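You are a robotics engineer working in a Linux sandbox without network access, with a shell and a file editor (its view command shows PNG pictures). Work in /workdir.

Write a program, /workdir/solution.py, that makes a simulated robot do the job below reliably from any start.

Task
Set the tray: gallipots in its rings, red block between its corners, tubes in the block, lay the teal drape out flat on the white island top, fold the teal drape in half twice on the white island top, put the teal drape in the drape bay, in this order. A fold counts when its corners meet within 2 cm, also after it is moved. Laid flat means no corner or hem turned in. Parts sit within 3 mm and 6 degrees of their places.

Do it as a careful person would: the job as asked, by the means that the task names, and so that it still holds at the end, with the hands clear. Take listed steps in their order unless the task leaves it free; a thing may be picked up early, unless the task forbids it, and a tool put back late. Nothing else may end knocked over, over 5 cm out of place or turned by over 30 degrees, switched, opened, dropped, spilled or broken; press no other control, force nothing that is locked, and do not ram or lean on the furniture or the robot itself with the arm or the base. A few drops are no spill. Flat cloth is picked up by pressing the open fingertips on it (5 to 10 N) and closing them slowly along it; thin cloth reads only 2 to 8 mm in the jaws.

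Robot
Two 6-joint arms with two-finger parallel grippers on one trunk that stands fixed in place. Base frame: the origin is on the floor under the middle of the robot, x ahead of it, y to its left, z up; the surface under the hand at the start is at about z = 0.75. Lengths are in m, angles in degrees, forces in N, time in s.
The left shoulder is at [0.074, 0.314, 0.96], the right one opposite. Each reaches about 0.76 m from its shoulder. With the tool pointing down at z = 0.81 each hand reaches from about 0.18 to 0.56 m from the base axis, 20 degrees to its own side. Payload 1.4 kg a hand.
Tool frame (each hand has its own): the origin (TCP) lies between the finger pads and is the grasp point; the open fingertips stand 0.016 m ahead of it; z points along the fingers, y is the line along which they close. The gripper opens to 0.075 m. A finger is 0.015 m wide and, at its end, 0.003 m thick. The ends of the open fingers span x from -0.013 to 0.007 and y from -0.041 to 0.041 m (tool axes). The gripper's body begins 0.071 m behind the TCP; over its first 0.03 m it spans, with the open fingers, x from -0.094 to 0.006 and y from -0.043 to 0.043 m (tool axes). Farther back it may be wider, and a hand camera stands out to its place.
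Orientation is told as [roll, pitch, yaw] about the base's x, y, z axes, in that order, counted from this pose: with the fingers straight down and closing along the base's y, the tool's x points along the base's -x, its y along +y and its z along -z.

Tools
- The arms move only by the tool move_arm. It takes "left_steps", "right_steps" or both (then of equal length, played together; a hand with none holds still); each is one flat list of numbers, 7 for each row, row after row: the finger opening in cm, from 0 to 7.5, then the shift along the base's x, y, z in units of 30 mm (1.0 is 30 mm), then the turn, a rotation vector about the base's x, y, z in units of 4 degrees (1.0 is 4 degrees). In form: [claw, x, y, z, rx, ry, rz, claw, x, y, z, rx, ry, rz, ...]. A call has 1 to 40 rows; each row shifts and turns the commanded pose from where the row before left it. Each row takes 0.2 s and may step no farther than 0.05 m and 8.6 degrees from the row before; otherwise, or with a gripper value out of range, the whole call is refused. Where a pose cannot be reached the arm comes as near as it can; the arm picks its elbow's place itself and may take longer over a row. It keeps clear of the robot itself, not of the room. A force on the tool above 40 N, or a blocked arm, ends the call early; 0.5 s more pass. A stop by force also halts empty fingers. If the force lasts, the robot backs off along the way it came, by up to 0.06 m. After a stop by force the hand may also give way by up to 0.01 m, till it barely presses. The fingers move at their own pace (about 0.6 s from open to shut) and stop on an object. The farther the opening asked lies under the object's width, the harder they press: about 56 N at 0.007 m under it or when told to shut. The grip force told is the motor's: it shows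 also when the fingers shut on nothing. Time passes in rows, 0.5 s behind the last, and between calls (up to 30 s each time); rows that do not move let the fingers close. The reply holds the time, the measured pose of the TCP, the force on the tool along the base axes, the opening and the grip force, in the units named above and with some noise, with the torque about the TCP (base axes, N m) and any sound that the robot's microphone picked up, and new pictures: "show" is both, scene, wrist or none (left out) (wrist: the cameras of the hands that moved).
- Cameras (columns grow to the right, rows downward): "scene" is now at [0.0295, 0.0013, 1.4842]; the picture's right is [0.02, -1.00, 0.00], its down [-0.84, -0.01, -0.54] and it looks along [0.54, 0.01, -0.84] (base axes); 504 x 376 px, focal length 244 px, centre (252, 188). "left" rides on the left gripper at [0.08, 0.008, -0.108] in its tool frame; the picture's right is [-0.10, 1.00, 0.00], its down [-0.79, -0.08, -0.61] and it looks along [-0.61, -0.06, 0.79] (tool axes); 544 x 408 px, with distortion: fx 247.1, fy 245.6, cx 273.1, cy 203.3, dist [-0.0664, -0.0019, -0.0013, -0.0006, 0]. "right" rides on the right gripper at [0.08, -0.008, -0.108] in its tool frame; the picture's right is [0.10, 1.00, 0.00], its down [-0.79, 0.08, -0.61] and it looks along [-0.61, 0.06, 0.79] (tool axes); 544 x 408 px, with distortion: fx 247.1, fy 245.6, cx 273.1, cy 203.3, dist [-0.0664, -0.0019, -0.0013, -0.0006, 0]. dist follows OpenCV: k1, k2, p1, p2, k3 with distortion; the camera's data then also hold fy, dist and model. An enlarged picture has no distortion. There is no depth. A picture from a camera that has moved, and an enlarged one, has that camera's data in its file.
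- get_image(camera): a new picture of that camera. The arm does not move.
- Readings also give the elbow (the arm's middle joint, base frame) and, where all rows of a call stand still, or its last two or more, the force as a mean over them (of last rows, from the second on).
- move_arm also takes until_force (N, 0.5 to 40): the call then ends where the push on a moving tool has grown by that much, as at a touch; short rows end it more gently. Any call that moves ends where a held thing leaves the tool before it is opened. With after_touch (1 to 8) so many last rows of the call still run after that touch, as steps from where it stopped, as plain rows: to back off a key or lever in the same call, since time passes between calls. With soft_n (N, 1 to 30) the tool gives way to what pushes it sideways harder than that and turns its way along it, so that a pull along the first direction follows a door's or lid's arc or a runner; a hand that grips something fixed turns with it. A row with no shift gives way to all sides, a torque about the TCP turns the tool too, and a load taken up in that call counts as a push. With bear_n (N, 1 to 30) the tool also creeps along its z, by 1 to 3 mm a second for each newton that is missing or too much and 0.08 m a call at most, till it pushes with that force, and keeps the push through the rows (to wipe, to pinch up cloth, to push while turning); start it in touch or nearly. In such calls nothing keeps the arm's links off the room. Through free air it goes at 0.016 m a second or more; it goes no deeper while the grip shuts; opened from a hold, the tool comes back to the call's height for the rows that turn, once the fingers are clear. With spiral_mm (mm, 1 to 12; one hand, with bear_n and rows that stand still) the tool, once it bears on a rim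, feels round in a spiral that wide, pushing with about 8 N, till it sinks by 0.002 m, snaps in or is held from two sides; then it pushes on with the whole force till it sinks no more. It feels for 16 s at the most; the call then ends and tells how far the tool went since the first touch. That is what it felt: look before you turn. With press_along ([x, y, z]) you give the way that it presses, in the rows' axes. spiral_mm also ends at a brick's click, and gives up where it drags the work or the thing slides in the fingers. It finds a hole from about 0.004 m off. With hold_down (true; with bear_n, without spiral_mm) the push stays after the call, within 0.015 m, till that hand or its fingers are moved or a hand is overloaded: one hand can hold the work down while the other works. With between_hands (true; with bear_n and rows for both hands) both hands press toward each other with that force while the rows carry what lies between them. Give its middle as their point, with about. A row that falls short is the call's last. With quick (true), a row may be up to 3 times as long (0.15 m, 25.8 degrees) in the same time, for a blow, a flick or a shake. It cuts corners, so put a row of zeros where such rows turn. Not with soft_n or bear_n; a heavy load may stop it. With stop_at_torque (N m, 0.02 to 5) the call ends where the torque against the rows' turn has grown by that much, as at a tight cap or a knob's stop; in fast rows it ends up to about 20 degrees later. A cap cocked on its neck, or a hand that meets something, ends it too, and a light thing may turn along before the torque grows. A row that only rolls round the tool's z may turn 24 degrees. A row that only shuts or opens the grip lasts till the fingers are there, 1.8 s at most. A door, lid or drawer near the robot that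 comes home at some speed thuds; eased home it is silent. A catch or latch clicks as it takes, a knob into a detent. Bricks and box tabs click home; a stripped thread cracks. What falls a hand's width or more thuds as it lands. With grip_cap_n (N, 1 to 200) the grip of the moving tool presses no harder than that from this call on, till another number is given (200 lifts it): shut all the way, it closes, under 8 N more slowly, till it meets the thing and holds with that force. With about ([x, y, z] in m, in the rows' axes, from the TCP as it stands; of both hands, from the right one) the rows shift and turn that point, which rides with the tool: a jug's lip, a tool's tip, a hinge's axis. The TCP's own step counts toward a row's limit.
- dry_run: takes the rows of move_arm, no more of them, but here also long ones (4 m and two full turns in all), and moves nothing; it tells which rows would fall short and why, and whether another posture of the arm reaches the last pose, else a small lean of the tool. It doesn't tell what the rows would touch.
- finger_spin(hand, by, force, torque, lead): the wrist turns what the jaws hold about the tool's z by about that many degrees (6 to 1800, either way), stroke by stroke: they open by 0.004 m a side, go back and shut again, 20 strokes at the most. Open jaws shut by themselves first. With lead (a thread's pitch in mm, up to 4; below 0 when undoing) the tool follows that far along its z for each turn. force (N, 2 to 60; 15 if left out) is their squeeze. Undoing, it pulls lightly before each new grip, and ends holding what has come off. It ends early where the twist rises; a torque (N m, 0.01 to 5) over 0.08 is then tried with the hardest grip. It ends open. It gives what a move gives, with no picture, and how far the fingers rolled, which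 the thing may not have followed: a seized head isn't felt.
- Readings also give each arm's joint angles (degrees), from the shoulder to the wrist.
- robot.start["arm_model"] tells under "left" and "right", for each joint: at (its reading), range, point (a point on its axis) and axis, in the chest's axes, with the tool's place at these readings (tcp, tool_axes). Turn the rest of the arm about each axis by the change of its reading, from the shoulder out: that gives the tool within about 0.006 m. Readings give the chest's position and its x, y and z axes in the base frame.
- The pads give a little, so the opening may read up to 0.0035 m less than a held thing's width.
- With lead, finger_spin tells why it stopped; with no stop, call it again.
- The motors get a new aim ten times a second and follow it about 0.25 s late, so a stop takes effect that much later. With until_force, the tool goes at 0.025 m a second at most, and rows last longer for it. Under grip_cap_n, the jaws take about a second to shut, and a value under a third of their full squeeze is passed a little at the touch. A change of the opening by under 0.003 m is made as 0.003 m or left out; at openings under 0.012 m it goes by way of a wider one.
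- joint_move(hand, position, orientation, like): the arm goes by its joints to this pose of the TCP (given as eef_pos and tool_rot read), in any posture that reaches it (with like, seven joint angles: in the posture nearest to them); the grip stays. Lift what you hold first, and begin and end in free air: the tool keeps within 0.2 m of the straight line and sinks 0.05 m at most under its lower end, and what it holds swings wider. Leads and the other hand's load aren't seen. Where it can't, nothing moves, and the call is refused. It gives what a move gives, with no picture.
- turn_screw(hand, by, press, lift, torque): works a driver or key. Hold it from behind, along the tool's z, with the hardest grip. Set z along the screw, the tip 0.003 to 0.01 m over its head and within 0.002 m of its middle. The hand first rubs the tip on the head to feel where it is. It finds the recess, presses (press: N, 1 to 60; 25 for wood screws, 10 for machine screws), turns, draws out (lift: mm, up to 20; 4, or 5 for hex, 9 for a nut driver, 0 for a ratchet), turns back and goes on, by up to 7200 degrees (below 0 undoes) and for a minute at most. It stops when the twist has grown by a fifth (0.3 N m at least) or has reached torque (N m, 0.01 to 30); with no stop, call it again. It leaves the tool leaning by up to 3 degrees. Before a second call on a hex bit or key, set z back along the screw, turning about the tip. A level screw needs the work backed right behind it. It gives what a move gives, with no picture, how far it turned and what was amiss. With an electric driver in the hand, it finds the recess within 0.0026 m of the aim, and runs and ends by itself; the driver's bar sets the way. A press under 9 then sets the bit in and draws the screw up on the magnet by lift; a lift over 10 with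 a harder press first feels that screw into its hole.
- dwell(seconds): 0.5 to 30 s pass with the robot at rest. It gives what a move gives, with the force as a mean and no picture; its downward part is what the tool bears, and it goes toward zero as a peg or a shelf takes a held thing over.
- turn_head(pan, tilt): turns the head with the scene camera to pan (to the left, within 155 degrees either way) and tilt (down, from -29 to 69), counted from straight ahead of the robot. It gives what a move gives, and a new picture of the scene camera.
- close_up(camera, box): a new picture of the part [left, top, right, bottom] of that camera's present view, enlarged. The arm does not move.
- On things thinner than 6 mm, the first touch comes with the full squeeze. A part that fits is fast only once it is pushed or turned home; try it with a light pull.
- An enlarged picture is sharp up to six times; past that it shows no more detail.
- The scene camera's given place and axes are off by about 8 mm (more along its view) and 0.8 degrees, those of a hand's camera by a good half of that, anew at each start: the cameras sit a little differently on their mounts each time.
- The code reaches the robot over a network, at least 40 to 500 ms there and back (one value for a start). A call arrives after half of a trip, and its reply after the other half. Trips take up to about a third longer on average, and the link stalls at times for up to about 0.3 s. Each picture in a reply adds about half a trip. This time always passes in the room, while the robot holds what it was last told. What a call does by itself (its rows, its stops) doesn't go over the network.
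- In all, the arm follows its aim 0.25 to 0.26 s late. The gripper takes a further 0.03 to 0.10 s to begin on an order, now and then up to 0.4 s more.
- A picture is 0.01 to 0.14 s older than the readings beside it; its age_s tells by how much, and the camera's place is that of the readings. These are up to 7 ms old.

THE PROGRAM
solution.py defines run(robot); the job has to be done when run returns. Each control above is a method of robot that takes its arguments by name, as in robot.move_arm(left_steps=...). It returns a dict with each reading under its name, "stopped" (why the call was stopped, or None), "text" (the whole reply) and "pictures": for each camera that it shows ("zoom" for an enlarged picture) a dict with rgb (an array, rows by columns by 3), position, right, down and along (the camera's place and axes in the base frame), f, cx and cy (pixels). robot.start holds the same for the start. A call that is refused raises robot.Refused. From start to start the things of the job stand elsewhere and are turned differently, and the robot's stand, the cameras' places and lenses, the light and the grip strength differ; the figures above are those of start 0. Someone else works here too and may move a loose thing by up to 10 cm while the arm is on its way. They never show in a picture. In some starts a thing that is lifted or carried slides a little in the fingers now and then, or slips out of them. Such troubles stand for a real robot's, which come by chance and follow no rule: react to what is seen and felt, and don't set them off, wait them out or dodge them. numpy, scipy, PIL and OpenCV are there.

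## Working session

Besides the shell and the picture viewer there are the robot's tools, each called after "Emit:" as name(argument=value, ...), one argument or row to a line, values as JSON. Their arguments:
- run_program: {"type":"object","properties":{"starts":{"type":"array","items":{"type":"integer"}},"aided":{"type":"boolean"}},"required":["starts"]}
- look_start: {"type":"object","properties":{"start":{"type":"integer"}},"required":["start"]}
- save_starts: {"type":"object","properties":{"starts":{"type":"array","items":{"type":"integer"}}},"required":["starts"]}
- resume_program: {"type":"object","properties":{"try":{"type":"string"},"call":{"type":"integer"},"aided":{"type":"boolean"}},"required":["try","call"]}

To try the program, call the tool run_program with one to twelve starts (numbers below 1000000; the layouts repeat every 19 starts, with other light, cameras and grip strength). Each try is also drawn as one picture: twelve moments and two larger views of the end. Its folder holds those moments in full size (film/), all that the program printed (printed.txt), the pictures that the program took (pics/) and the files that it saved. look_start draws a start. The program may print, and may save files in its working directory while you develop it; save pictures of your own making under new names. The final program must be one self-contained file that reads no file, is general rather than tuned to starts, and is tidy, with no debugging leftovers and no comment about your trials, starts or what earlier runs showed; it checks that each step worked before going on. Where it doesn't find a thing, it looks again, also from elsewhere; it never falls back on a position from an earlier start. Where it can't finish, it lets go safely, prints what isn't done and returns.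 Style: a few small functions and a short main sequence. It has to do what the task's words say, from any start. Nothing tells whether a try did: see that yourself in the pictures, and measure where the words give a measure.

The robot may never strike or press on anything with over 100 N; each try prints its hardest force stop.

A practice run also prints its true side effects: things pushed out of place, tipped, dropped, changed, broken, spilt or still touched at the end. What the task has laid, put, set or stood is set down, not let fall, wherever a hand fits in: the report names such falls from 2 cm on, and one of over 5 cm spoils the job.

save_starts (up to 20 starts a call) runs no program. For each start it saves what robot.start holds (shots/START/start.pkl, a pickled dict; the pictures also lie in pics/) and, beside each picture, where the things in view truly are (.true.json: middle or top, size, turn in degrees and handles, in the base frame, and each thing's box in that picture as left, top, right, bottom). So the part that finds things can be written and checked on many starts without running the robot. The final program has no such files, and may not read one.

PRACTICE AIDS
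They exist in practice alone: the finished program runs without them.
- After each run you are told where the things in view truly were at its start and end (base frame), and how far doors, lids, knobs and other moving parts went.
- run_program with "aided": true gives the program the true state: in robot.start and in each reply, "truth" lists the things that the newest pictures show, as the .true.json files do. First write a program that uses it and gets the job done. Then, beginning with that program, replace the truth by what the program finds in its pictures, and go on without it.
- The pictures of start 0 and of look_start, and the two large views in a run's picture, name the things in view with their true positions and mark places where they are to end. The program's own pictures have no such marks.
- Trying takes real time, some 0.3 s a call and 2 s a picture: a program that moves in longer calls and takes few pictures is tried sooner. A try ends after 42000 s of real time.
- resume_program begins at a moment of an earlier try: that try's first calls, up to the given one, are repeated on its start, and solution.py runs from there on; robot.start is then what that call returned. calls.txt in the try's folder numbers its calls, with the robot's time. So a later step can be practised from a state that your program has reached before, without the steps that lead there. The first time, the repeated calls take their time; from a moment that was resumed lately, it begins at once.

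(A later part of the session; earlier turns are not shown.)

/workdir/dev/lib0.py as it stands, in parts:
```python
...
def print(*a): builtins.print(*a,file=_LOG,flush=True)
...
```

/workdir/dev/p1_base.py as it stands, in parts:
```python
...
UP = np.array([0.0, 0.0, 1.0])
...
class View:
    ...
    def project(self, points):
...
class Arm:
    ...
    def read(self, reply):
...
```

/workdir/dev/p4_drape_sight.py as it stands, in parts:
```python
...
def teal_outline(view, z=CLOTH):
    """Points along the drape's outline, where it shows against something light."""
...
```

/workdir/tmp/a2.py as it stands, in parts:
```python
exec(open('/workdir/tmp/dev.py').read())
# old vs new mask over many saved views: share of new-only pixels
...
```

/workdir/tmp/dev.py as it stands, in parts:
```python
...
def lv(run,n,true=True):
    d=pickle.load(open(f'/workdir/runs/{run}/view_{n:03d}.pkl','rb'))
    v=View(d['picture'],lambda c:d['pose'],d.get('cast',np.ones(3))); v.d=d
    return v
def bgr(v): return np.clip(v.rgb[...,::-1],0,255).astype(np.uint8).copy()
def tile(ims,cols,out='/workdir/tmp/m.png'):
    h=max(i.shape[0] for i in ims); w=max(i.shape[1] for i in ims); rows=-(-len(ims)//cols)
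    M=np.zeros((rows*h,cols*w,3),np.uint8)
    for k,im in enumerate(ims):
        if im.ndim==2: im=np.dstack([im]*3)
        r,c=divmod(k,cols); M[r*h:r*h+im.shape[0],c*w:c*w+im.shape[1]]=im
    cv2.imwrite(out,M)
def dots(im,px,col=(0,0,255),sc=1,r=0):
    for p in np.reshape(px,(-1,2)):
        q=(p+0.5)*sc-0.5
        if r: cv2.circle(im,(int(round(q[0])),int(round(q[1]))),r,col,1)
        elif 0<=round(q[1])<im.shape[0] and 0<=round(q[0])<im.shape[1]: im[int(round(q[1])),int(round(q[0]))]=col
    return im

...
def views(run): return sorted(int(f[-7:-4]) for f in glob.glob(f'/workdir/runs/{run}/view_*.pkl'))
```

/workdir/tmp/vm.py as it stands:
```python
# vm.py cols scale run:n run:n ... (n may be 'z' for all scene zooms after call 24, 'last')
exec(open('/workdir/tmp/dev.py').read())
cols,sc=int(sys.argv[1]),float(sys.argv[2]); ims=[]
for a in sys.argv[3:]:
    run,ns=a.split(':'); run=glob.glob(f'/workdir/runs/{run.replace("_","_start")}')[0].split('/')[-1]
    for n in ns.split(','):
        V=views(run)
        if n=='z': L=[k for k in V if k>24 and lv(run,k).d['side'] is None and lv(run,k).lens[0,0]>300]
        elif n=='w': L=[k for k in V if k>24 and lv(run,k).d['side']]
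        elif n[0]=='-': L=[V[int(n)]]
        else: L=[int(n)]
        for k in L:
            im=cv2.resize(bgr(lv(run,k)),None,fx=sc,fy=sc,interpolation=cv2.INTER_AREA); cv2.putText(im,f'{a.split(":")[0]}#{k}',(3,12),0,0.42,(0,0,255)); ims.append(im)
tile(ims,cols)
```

```bash
cd /workdir && cat dev/p2_calib.py; cat tmp/dev.py
```

```text
# ---------------------------------------------------------------- outlines and shapes

def colours(view, blur=0.7):
    return cv2.split(cv2.GaussianBlur(view.rgb, (0, 0), blur))


def grown(mask, pixels):
    return cv2.dilate(mask.astype(np.uint8), np.ones((3, 3)), iterations=int(pixels)) > 0


def blobs(mask, least=10):
    """The connected parts of a mask, largest first."""
    count, labels, stats, _ = cv2.connectedComponentsWithStats(mask.astype(np.uint8))
    areas = stats[1:, cv2.CC_STAT_AREA]
    return [labels == index + 1 for index in np.argsort(-areas)[:40] if areas[index] >= least]


def pixels_of(mask):
    return np.argwhere(mask)[:, ::-1]


def outline(view, mask, shade):
    """Pixels round a mask, each moved to where the shade rises most steeply outwards."""
    contours = cv2.findContours(mask.astype(np.uint8), cv2.RETR_LIST, cv2.CHAIN_APPROX_NONE)[0]
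    pixels = np.vstack([contour[:, 0] for contour in contours if len(contour) > 10] + [np.zeros((0, 2), int)])
    if not len(pixels):
        return pixels
    pixels = pixels[::1 + len(pixels) // 1500]
    soft = cv2.GaussianBlur(mask.astype(np.float32), (0, 0), 1.2)
    slope = np.stack([cv2.Sobel(soft, -1, 1, 0), cv2.Sobel(soft, -1, 0, 1)], axis=-1)
    out = -unit(slope[pixels[:, 1], pixels[:, 0]] + 1e-6)
    steps = np.arange(-2.5, 4.1, 0.25)
    profile = sample(shade, pixels[:, None] + out[:, None] * steps[:, None])
    rise = profile[:, 4:] - profile[:, :-4]
    best, top = rise.argmax(1), rise.max(1)
    weight = np.maximum(rise - 0.6 * top[:, None], 0) * (np.abs(np.arange(rise.shape[1]) - best[:, None]) < 7)
    pixels = pixels + out * (weight @ steps[2:-2] / (weight.sum(1) + 1e-9))[:, None]
    return pixels[(top > 6) & (best > 0) & (best < rise.shape[1] - 1) & view.shows(pixels)]


def box_distance(x, y, half_x, half_y):
    dx, dy = np.abs(x) - half_x, np.abs(y) - half_y
    return np.hypot(np.maximum(dx, 0), np.maximum(dy, 0)) + np.minimum(np.maximum(dx, dy), 0)


def robust_fit(misses, start, sizes, scales):
    """Least squares that heeds outliers less and less."""
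    for scale in scales:
        fit = least_squares(misses, start, loss="cauchy", f_scale=scale, x_scale=sizes, max_nfev=30)
        start = fit.x
    return fit


# ---------------------------------------------------------------- the tray's blue marks

# The tray's frame lies on its floor, in the middle of the row of marks, x towards the drape bay.
RINGS = np.array([[0, 0.0894, 0], [0, 0.0194, 0]])
CORNERS = np.array([0, -0.0738, 0])
MARK_HEIGHT = 0.006
BAY = np.array([0.186, 0, 0])
TRAY_RIM = np.array([[-0.057, 0.13, 0.016], [-0.057, -0.13, 0.016], [0.313, -0.13, 0.016], [0.313, 0.13, 0.016]])


def marks_distance(points):
    """Distance of tray points from the rings and corners, which both widen towards their tops."""
    x, y, z = points.T
    flare = 0.0016 * np.maximum(0, 2 * z / MARK_HEIGHT - 1)
    radius = np.minimum(*[np.hypot(x, y - ring[1]) for ring in RINGS])
    x, y = np.abs(x) - 0.0199, np.abs(y - CORNERS[1]) - 0.0341
    wall, leg = (0.0031 - flare) / 2, 0.00665
    return np.minimum.reduce([np.maximum(radius - 0.0249, 0.0208 + flare - radius),
                              box_distance(x + wall, y + leg, wall, leg), box_distance(x + leg, y + wall, leg, wall)])


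def marks_misses(camera, rays):
    """How far rays from a camera, posed in the tray's frame, are from grazing the marks."""
    rays = rays @ camera[:3, :3].T
    return np.min([marks_distance(meet_level(camera[:3, 3], rays, z)) for z in np.linspace(0, MARK_HEIGHT, 5)], axis=0)


def blue_mask(view):
    red, green, blue = colours(view)
    blueness = (blue - red) / (blue + red + 8)
    sure = (blueness > 0.28) & (blue > green * 1.15) & (blue - red > 20)
    maybe = ((blueness > 0.17) & (blue > green * 1.05)) | (red < 22)
    return cv2.morphologyEx((maybe & grown(sure, max(3, view.lens[0, 0] / 60))).astype(np.uint8),
                            cv2.MORPH_CLOSE, np.ones((3, 3))) > 0


def tray_frame(place):
    return frame(level(place, FLOOR), turn(UP * place[2]))


def grid_of(xs, ys, z):
    return np.stack([*np.meshgrid(xs, ys, indexing="ij"), np.full((len(xs), len(ys)), z)], axis=-1)


def search_tray(view):
    """Where a whole picture shows the marks, as x, y and turn, or None."""
    red, _, blue = colours(view, 0.5)
    grid = grid_of(np.arange(0.1, 0.75, 0.002), np.arange(-0.5, 0.65, 0.002), FLOOR + MARK_HEIGHT / 2)
    blueness = view.sample(np.clip((blue - red) / (blue + red + 30), 0, 0.3), grid)
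    patch = grid_of(np.arange(-35, 36) * 0.002, np.arange(-70, 71) * 0.002, 0.0)
    best = (0.45, None)
    for yaw in np.radians(np.arange(-30, 31, 3)):
        marks = marks_distance(patch.reshape(-1, 3) @ turn(UP * yaw)).reshape(patch.shape[:2]) < 0.0005
        match = cv2.matchTemplate(blueness, cv2.GaussianBlur(marks.astype(np.float32), (0, 0), 1.3),
                                  cv2.TM_CCOEFF_NORMED)
        row, column = np.unravel_index(match.argmax(), match.shape)
        if match.max() > best[0]:
            best = (match.max(), np.r_[grid[row + 35, column + 70, :2], yaw])
    return best[1]


def sight_marks(view, tray, doubt=0.06, hidden=None):
    """The camera's pose in the tray's frame and the covariance of that finding, or None."""
    pixels = outline(view, blue_mask(view), view.rgb[..., 0] * 0.8 + view.rgb[..., 1] * 0.2)
    if hidden is not None:
        pixels = pixels[~hidden[tuple(np.round(pixels).astype(int).T[::-1])]]
    guess, rays = np.linalg.inv(tray) @ view.pose, view.local_rays(pixels)
    points = meet_level(guess[:3, 3], rays @ guess[:3, :3].T, 0.003)
    near = marks_distance(points) < doubt + 0.005
    rays, points = rays[near], points[near][::1 + near.sum() // 100]
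    if len(rays) < 120:
        return None

    def camera(twist):
        return frame(twist[:3], turn(twist[3:])) @ guess

    def misses(twist, skip, stiffness):
        pose = camera(twist)
        return np.r_[marks_misses(pose, rays[::skip]) * guess[2, 3] / pose[2, 3], twist[2:] * [4, 1, 1, 1] * stiffness]

    def mismatch(twist):
        return np.clip(marks_distance(points @ turn(twist[3:]).T + twist[:3]), 0, 0.006).sum()
    shifts, starts = np.arange(-doubt, doubt + 1e-6, 0.005), []
    for start in sorted((np.array([x, y, 0, 0, 0, yaw * doubt]) for x in shifts for y in shifts for yaw in (-1.2, 0, 1.2)),
                        key=mismatch):
        if len(starts) < 3 and all(np.linalg.norm((start - other)[:2]) > 0.012 for other in starts):
            starts.append(start)
    sizes = [0.002] * 3 + [0.02] * 3
    rough = min((robust_fit(lambda twist: misses(twist, 4, 0.002 / doubt), start, sizes, [0.006, 0.002])
                 for start in starts), key=lambda fit: fit.cost)
    fit = robust_fit(lambda twist: misses(twist, 1, 0.0003 / doubt), rough.x, sizes, [0.001, 0.0004])
    blur = max(0.0007, 0.8 * np.linalg.norm(guess[:3, 3]) / view.lens[0, 0])
    if np.percentile(np.abs(fit.fun), 70) > blur or np.linalg.norm(fit.x[3:]) > 0.17 or abs(fit.x[2]) > 0.03:
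        return None
    return camera(fit.x), np.linalg.inv(fit.jac.T @ fit.jac + 1e-9 * np.eye(6)) * 0.0008 ** 2


def sight_fingertips(view, arm):
    """Rays to the two open fingertips in the camera's axes, or None."""
    shade, tips = cv2.GaussianBlur(view.rgb.max(2), (0, 0), 0.7), []
    for column, row in view.project(placed(arm.pose, FINGERTIPS)).astype(int):
        part = cv2.resize(shade[row - 35:row + 45, column - 30:column + 30], None, fx=4, fy=4,
                          interpolation=cv2.INTER_CUBIC)
        dark, bright = np.percentile(part[-40:], 15), np.median(part[:60])
        finger = [blob for blob in blobs(part < dark + 0.4 * (bright - dark)) if blob[-1].any()]
        if bright < 2 * dark or not finger:
            return None
        columns, rows = pixels_of(finger[0]).T
        tips.append([column - 30.4 + columns[rows < rows.min() + 8].mean() / 4, row - 35.4 + rows.min() / 4])
    return unit(view.local_rays(tips))


FINGERTIPS = np.array([[0.003, 0.0392, 0.0155], [0.003, -0.0392, 0.0155]])
ARM_DOUBT = np.r_[np.radians([0.6, 0.6, 0.8, 3, 3, 3]), [0.005] * 3, np.radians([0.45] * 3)]
HEAD_DOUBT = np.r_[0.006, 0.006, 0.012, np.radians([0.8] * 3)]
SIGHT_DOUBT = np.r_[[0.001] * 3, np.radians([0.2] * 3)]


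def calibrate(rig, place, sightings, fingertips):
    """Finds the tray's place and the errors of arms and cameras that agree with all sightings."""
    owners = {rig.left: slice(3, 15), rig.right: slice(15, 27), None: slice(27, 33)}
    doubts = np.r_[ARM_DOUBT, ARM_DOUBT, HEAD_DOUBT]
    weights = [np.linalg.cholesky(np.linalg.inv(spread + np.diag(SIGHT_DOUBT ** 2))).T for *_, spread in sightings]

    def misses(values):
        found = [values[3:] / doubts]
        for (arm, view, camera, _), weight in zip(sightings, weights):
            twist = np.linalg.inv(tray_frame(values)) @ view.correct(view.told, values[owners[arm]])
            found.append(weight @ gap(np.eye(4), twist @ np.linalg.inv(camera)))
        for arm, on_tool, rays in fingertips:
            mount = values[owners[arm]][6:]
            expected = placed(np.linalg.inv(shifted(on_tool, mount[:3], mount[3:])), FINGERTIPS)
            found.append(np.ravel(unit(expected) - rays) / 0.003)
        return np.concatenate(found)
    values = least_squares(misses, np.r_[place, np.zeros(30)], loss="soft_l1", f_scale=2, x_scale=0.01).x
    for arm in rig.arms:
        arm.offsets, arm.mount = np.split(values[owners[arm]], 2)
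    rig.head_errors = values[owners[None]]
    rig.scene.refresh()
    return tray_frame(values)


def rest_pose(arm):
    side = np.sign(arm.points[0, 1])
    return hand_pose([0.17, side * 0.53, 0.94], side * 50)


def viewing_pose(point, yaw, lean, distance):
    """A hand pose from which the camera sees the point above the fingertips."""
    pose = hand_pose(point, yaw, lean)
    eye, sight = np.array([0.08, 0, -0.108]), unit(np.array([-0.22, 0, 0.97]))
    return shifted(pose, -pose[:3, :3] @ (eye + sight * distance))


def head_views(rig):
    """Whole pictures from the head, first towards the middle of the work and then round about."""
    for pan, tilt in ((-6, 58), (-30, 55), (20, 55), (0, 45)):
        rig.scene = rig.view(rig.call("turn_head", pan=pan, tilt=tilt)["pictures"]["scene"])
        yield rig.scene


def get_bearings(rig):
    """Finds the tray, and learns from its marks how the cameras and the hands really stand."""
    rig.travel({arm: rest_pose(arm) for arm in rig.arms})
    place = next((place for place in map(search_tray, head_views(rig)) if place is not None), None)
    if place is None:
        raise Failed("the tray's marks were not found")
    tray, sightings, fingertips = tray_frame(place), [], []
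    view = rig.zoom(placed(tray, [[-0.04, 0.14, 0], [0.04, -0.14, 0]]))
    seen = sight_marks(view, tray, 0.015)
    if not seen:
        raise Failed("the tray's marks were not made out")
    sightings.append((None, view, *seen))
    for arm in rig.arms:
        wanted, middle = len(sightings) + 4, arm.bearing(tray[:3, 3]) * 0.7
        for yaw, lean, distance in ((-40, 10, 0.24), (0, 0, 0.18), (40, 15, 0.22), (0, 28, 0.2),
                                    (-20, 20, 0.26), (20, 10, 0.26)):
            poses = (viewing_pose(placed(tray, [0, -0.002 * more, 0]), middle + yaw, lean + more, distance)
                     for more in range(0, 36, 4))
            pose = next((pose for pose in poses if arm.reaches(pose)), None)
            if pose is None:
                continue
            rig.travel({arm: pose})
            view = rig.look(arm)
            seen, tips = sight_marks(view, tray), sight_fingertips(view, arm)
            if seen:
                sightings.append((arm, view, *seen))
            if tips is not None:
                fingertips.append((arm, np.linalg.inv(arm.told) @ view.told, tips))
            if len(sightings) == wanted:
                break
        if len(sightings) < wanted - 2:
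            raise Failed(f"the {arm.side} hand's camera did not find the tray's marks")
        rig.travel({arm: rest_pose(arm)})
    return calibrate(rig, place, sightings, fingertips)

import sys,glob,pickle,numpy as np,cv2
np.set_printoptions(precision=4,suppress=True,linewidth=200)
src=''.join(open(f).read() for f in sorted(glob.glob('/workdir/dev/p[0-9]_*.py')))
exec(compile(src,'sol','exec'),globals())
def lv(run,n,true=True):
    d=pickle.load(open(f'/workdir/runs/{run}/view_{n:03d}.pkl','rb'))
    v=View(d['picture'],lambda c:d['pose'],d.get('cast',np.ones(3))); v.d=d
    return v
def bgr(v): return np.clip(v.rgb[...,::-1],0,255).astype(np.uint8).copy()
def tile(ims,cols,out='/workdir/tmp/m.png'):
    h=max(i.shape[0] for i in ims); w=max(i.shape[1] for i in ims); rows=-(-len(ims)//cols)
    M=np.zeros((rows*h,cols*w,3),np.uint8)
    for k,im in enumerate(ims):
        if im.ndim==2: im=np.dstack([im]*3)
        r,c=divmod(k,cols); M[r*h:r*h+im.shape[0],c*w:c*w+im.shape[1]]=im
    cv2.imwrite(out,M)
def dots(im,px,col=(0,0,255),sc=1,r=0):
    for p in np.reshape(px,(-1,2)):
        q=(p+0.5)*sc-0.5
        if r: cv2.circle(im,(int(round(q[0])),int(round(q[1]))),r,col,1)
        elif 0<=round(q[1])<im.shape[0] and 0<=round(q[0])<im.shape[1]: im[int(round(q[1])),int(round(q[0]))]=col
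    return im

def mkarm(d):
    d=dict(obstacles=np.zeros((0,4)))|d
    a=Arm.__new__(Arm); a.__dict__.update(d); return a
def arm_of(v): return mkarm(v.d['state'][0 if v.d['side']=='left' else 1])
def views(run): return sorted(int(f[-7:-4]) for f in glob.glob(f'/workdir/runs/{run}/view_*.pkl'))
```

```bash
cd /workdir && python3 tmp/vm.py 4 0.75 044_4:z 044_11:z && python3 -c "
import cv2;print(cv2.imread('/workdir/tmp/m.png').shape)"
```

```text
(1692, 1512, 3)
```

View /workdir/tmp/m.png

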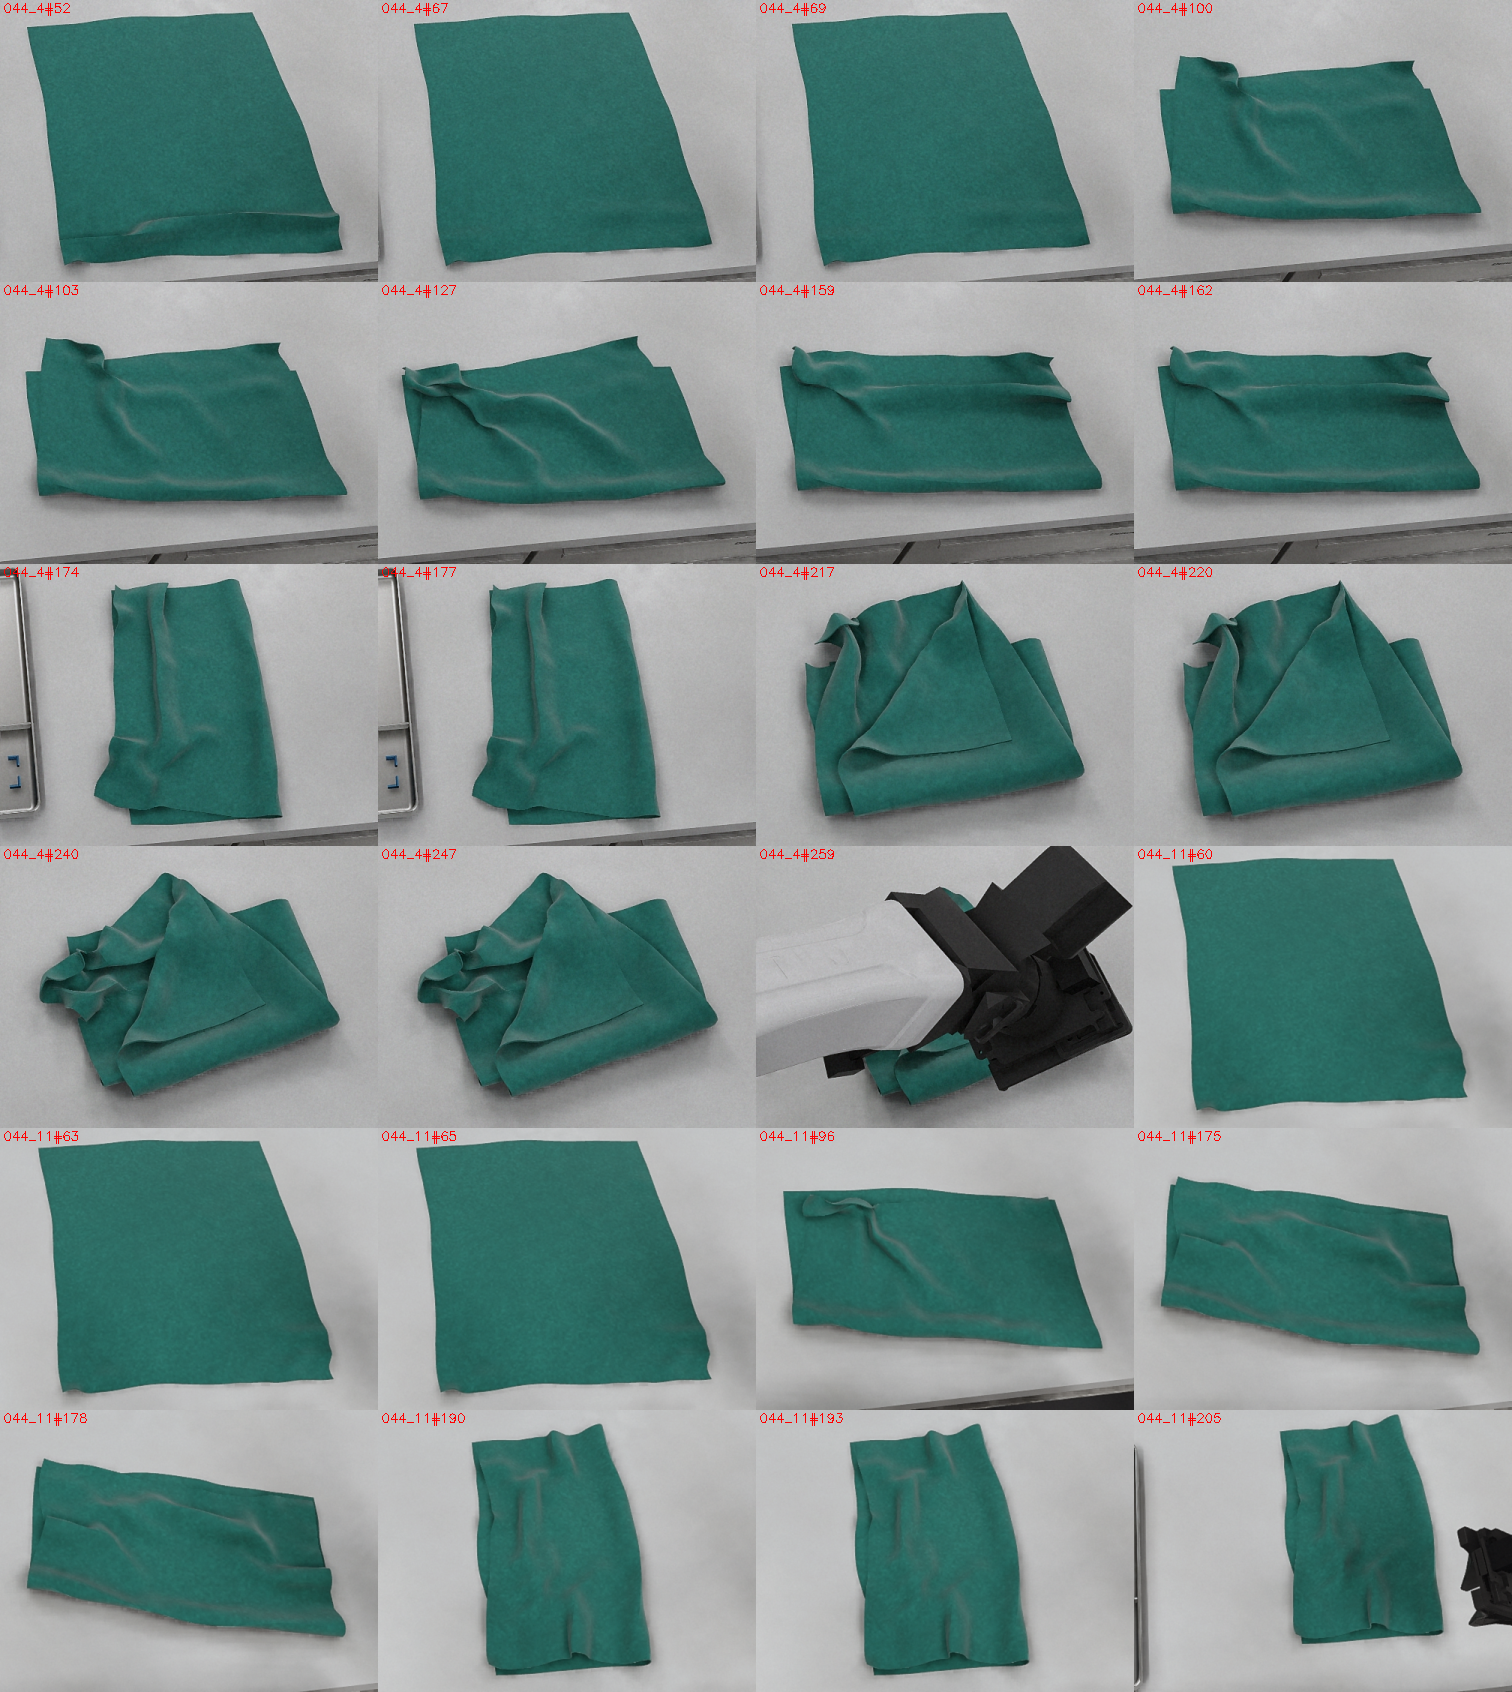

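```bash
cd /workdir && cat > tmp/c1.py <<'E'
exec(open('/workdir/tmp/dev.py').read())
ims=[]
for run in ['044_start4','044_start11','044_start2','044_start0']:
    for n in views(run):
        v=lv(run,n)
        if v.d['side'] and v.d['width']<0.006 and len(ims)<20 and n<150:
            im=bgr(v); g=np.clip((im/255.)**0.7*255,0,255).astype(np.uint8)
            c=cv2.resize(g[110:260,195:355],None,fx=2.2,fy=2.2,interpolation=cv2.INTER_CUBIC)
            cv2.putText(c,f"{run[9:]}#{n} {v.d['side']} w={v.d['width']}",(3,14),0,0.5,(0,0,255)); ims.append(c)
tile(ims,4)
E
python3 tmp/c1.py
```

```text
(no output)
```

View /workdir/tmp/m.png

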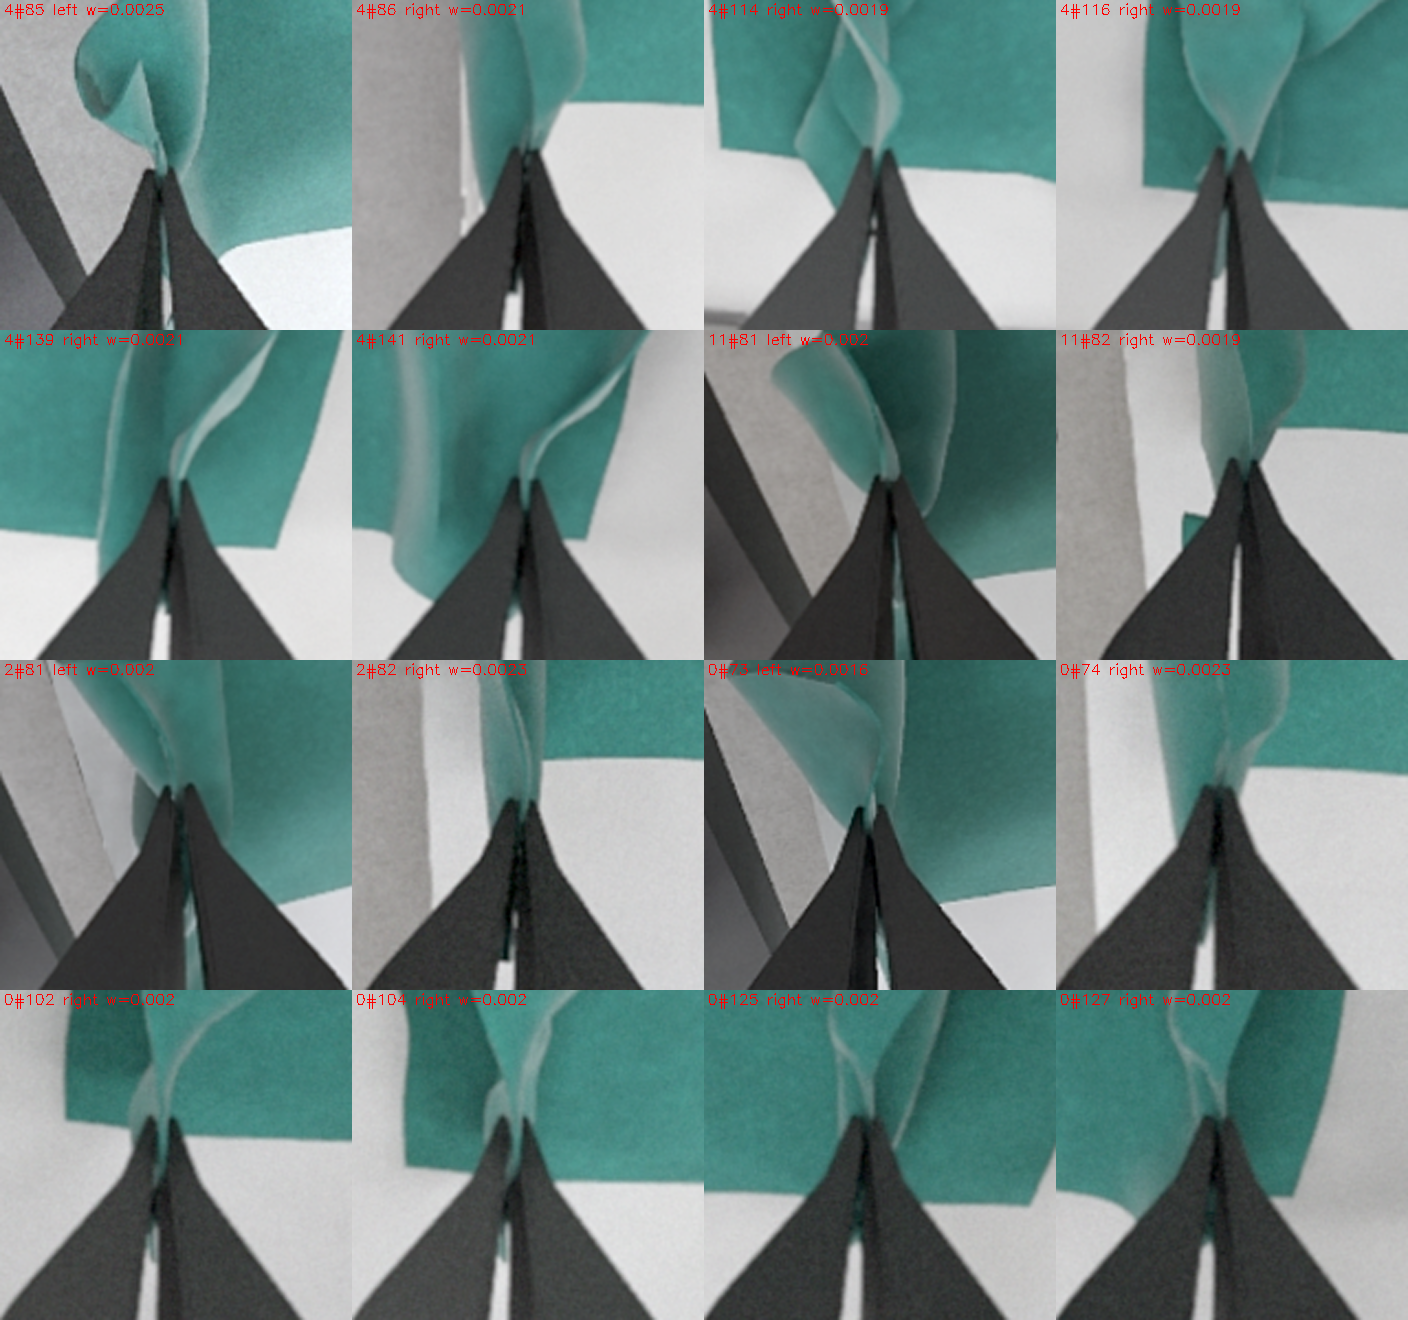

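```bash
cd /workdir
cat r.sh b.sh; cat tmp/t3.py; cat tmp/fake.py
```

```text
#!/bin/bash
# resume build: r.sh RUN1,RUN2 DUMPNAME files...
cd /workdir; python3 - "$1" "$2" <<'PY'
import sys,base64,pickle
L=[]
for r in sys.argv[1].split(','):
    b=open(f'runs/{r}/{sys.argv[2]}.pkl','rb').read(); L.append(base64.b64encode(b)); print(r,'resume at call',pickle.loads(b)['n'])
open('tmp/state.py','w').write(f'STATE={L!r}\n')
PY
shift; shift; ./b.sh tmp/state.py "$@"
#!/bin/bash
# development build: parts + debug hooks + experiment
cd /workdir; cat dev/p[0-9]_*.py dev/dbg.py "$@" > solution.py; python3 -m py_compile solution.py && date
exec(open('/workdir/tmp/fake.py').read())
exec(open('/workdir/dev/z0.py').read()+open('/workdir/dev/z1.py').read())
corners=pairs=lambda *a:None
P['lean']=30
Fake.call=lambda s,*a,**k: None
Fake.zoom=lambda s,*a,**k: V()
_sc=sight_corner
def sight_corner(p,g,a,i,d): return g if d==0.07 or sys._getframe(1).f_code.co_name=='place_corner' else _sc(p,g,a,i,d)
def attempt(name,f,*a):
    t=time.time()
    try: f(*a); print(' ',name,'ok %.0fs'%(time.time()-t))
    except Failed as e:
        import traceback; print(' ',name,'FAILED',e,[fr.name for fr in traceback.extract_tb(e.__traceback__)])
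def log(*a):
    if 'touch' in a[0]: print('     ',a[1],a[-1])
    if a[0]=='NOTE stroke': print('    stroke',a[1],a[-1])
X=toward(0); Y=toward(90)
for run,xy in (('036_start14',(.428,.08)),('036_start5',(.478,.13)),('036_start17',(.428,.23))):
    print(run,xy)
    x0=max(.262,xy[0]-.202); y0=min(-.088,xy[1]-.17)
    rig,tray=fake(run,xy); CL[0]=rect(x0,y0,.41,.353); attempt('fold1',fold1,rig,.045)
    CL[0]=c=rect(.29,y0,.235,.353); c=[level(p,CLOTH) for p in c]
    attempt('left',place_corner,rig,c[3],c[3]-X*.045,-Y,X,1,.028,.04)
    put_finger(rig,rig.left,fingertip_poses(rig,rig.left,[c[3]-X*.095-Y*0.03],4,NO_BALLS)[0],4)
    attempt('right',place_corner,rig,c[2],c[2]-X*.045,Y,X,1,.028,.045); lift_fingers(rig,[rig.left])
    for cl in (X,Y,unit(X+Y)): attempt('pinch',pinch_move,rig,c[3]-X*.09-Y*.05,cl,X*.02)
    rig.travel({rig.right:rest_pose(rig.right)})
    CL[0]=rect(.27,y0,.21,.353); attempt('turn',turn_strip,rig)
    CL[0]=rect(.268,-.088,.353,.207); attempt('fold2',fold2,rig,.045)
    CL[0]=c=rect(.31,-.088,.205,.207); c=[level(p,CLOTH) for p in c]
    attempt('packet',place_corner,rig,c[3],c[3]-X*.045,-Y,X,3,.032,.03)
    CL[0]=c=rect(.29,-.088,.18,.207); attempt('stow',stow_z,rig,tray)
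# kinematics-only harness: exec() it, then rig,tray=fake('036_start14'); CL[0]= corner list
exec(open('/workdir/tmp/dev.py').read())
import time
def log(*a):
    if VERB[0]: print(*a)
VERB=[False]; CL=[None]; STAT={}
def probe(*a): pass
def dump(*a,**k): pass
class V:
    def refresh(s): pass
def outline_of(c): return np.vstack([np.linspace(a,b,200) for a,b in zip(c,np.roll(c,-1,0))])
def teal_outline(view,z=CLOTH): return outline_of(np.array([level(p,CLOTH) for p in CL[0]]))
def survey_drape(rig): return teal_outline(None)
class Fake(Rig):
    def look(s,arm=None): return V()
    def play(s,aims,openings=None,**o):
        c=s.clearance(aims); fn=sys._getframe(1); names=[]
        while fn: names.append(fn.f_code.co_name); fn=fn.f_back
        names='<'.join(n for n in names[:5] if n not in('move','<module>'))
        if c<0.03: print('   clearance %.3f'%c,names)
        for a,L in aims.items():
            pushing=np.abs(L[-1]-a.goal).max()>0.015 if hasattr(a,'goal') else False
            for q in L:
                h=a.hull(q)[:len(HAND_BALLS)]; st=(np.abs(h[:,:3])-h[:,3:]-[.17,.44,.852]).max(1).min()
                t=a.hull(q+a.offsets); ob=ball_gap(t,a.obstacles)
                if st<0 or (ob<-0.002 and not pushing): print('   %s stand %.3f obstacle %.3f'%(a.side,st,ob),names); break
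            j3=np.degrees(min(q[2] for q in L))
            if j3<38: print('   %s J3 %.0f'%(a.side,j3),names)
            a.aim=L[-1]; a.angles=a.goal.copy(); a.told=a.forward(a.angles)[0]
            if openings: a.opening=openings[a][-1]
            a.width=max(a.opening,0.002)
def fake(run,tray_xy=None):
    st=pickle.load(open(f'/workdir/runs/{run}/cal.pkl','rb'))
    rig=Fake.__new__(Fake); rig.left,rig.right=rig.arms=[mkarm(d) for d in st['arms']]
    tray=st['tray'] if tray_xy is None else tray_frame([tray_xy[0]-0.128,tray_xy[1],0])
    rim=np.vstack([np.linspace(a,b,16) for a,b in zip(TRAY_RIM,np.roll(TRAY_RIM,1,0))])
    for a in rig.arms: a.obstacles=np.vstack([np.c_[placed(tray,rim)-UP*0.008,np.full(64,0.014)],[[*placed(tray,CORNERS+[0,s,z]),0.016] for s in(-0.015,0.015) for z in (0.072,0.05)]])
    return rig,tray
def rect(x,y,lx,ly,yaw=0): return [np.array([x,y,0])+toward(yaw)*a+toward(yaw-90)*b for a,b in((0,0),(0,ly),(lx,ly),(lx,0))]
```

```bash
cd /workdir && python3 - <<'E'
exec(open('/workdir/tmp/dev.py').read())
ims=[]
for run in ['044_start11','044_start2','044_start0','044_start1']:
    L=[n for n in views(run) if lv(run,n).d['side']][-5:]
    for n in L[:3]:
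        v=lv(run,n); im=bgr(v); p=teal_outline(v)
        if len(p): dots(im,v.project(p))
        cv2.putText(im,f"{run[9:]}#{n} {v.d['side']}",(3,14),0,0.5,(0,0,255)); ims.append(cv2.resize(im,None,fx=.8,fy=.8,interpolation=cv2.INTER_AREA))
tile(ims,3)
E
```

```text
(no output)
```

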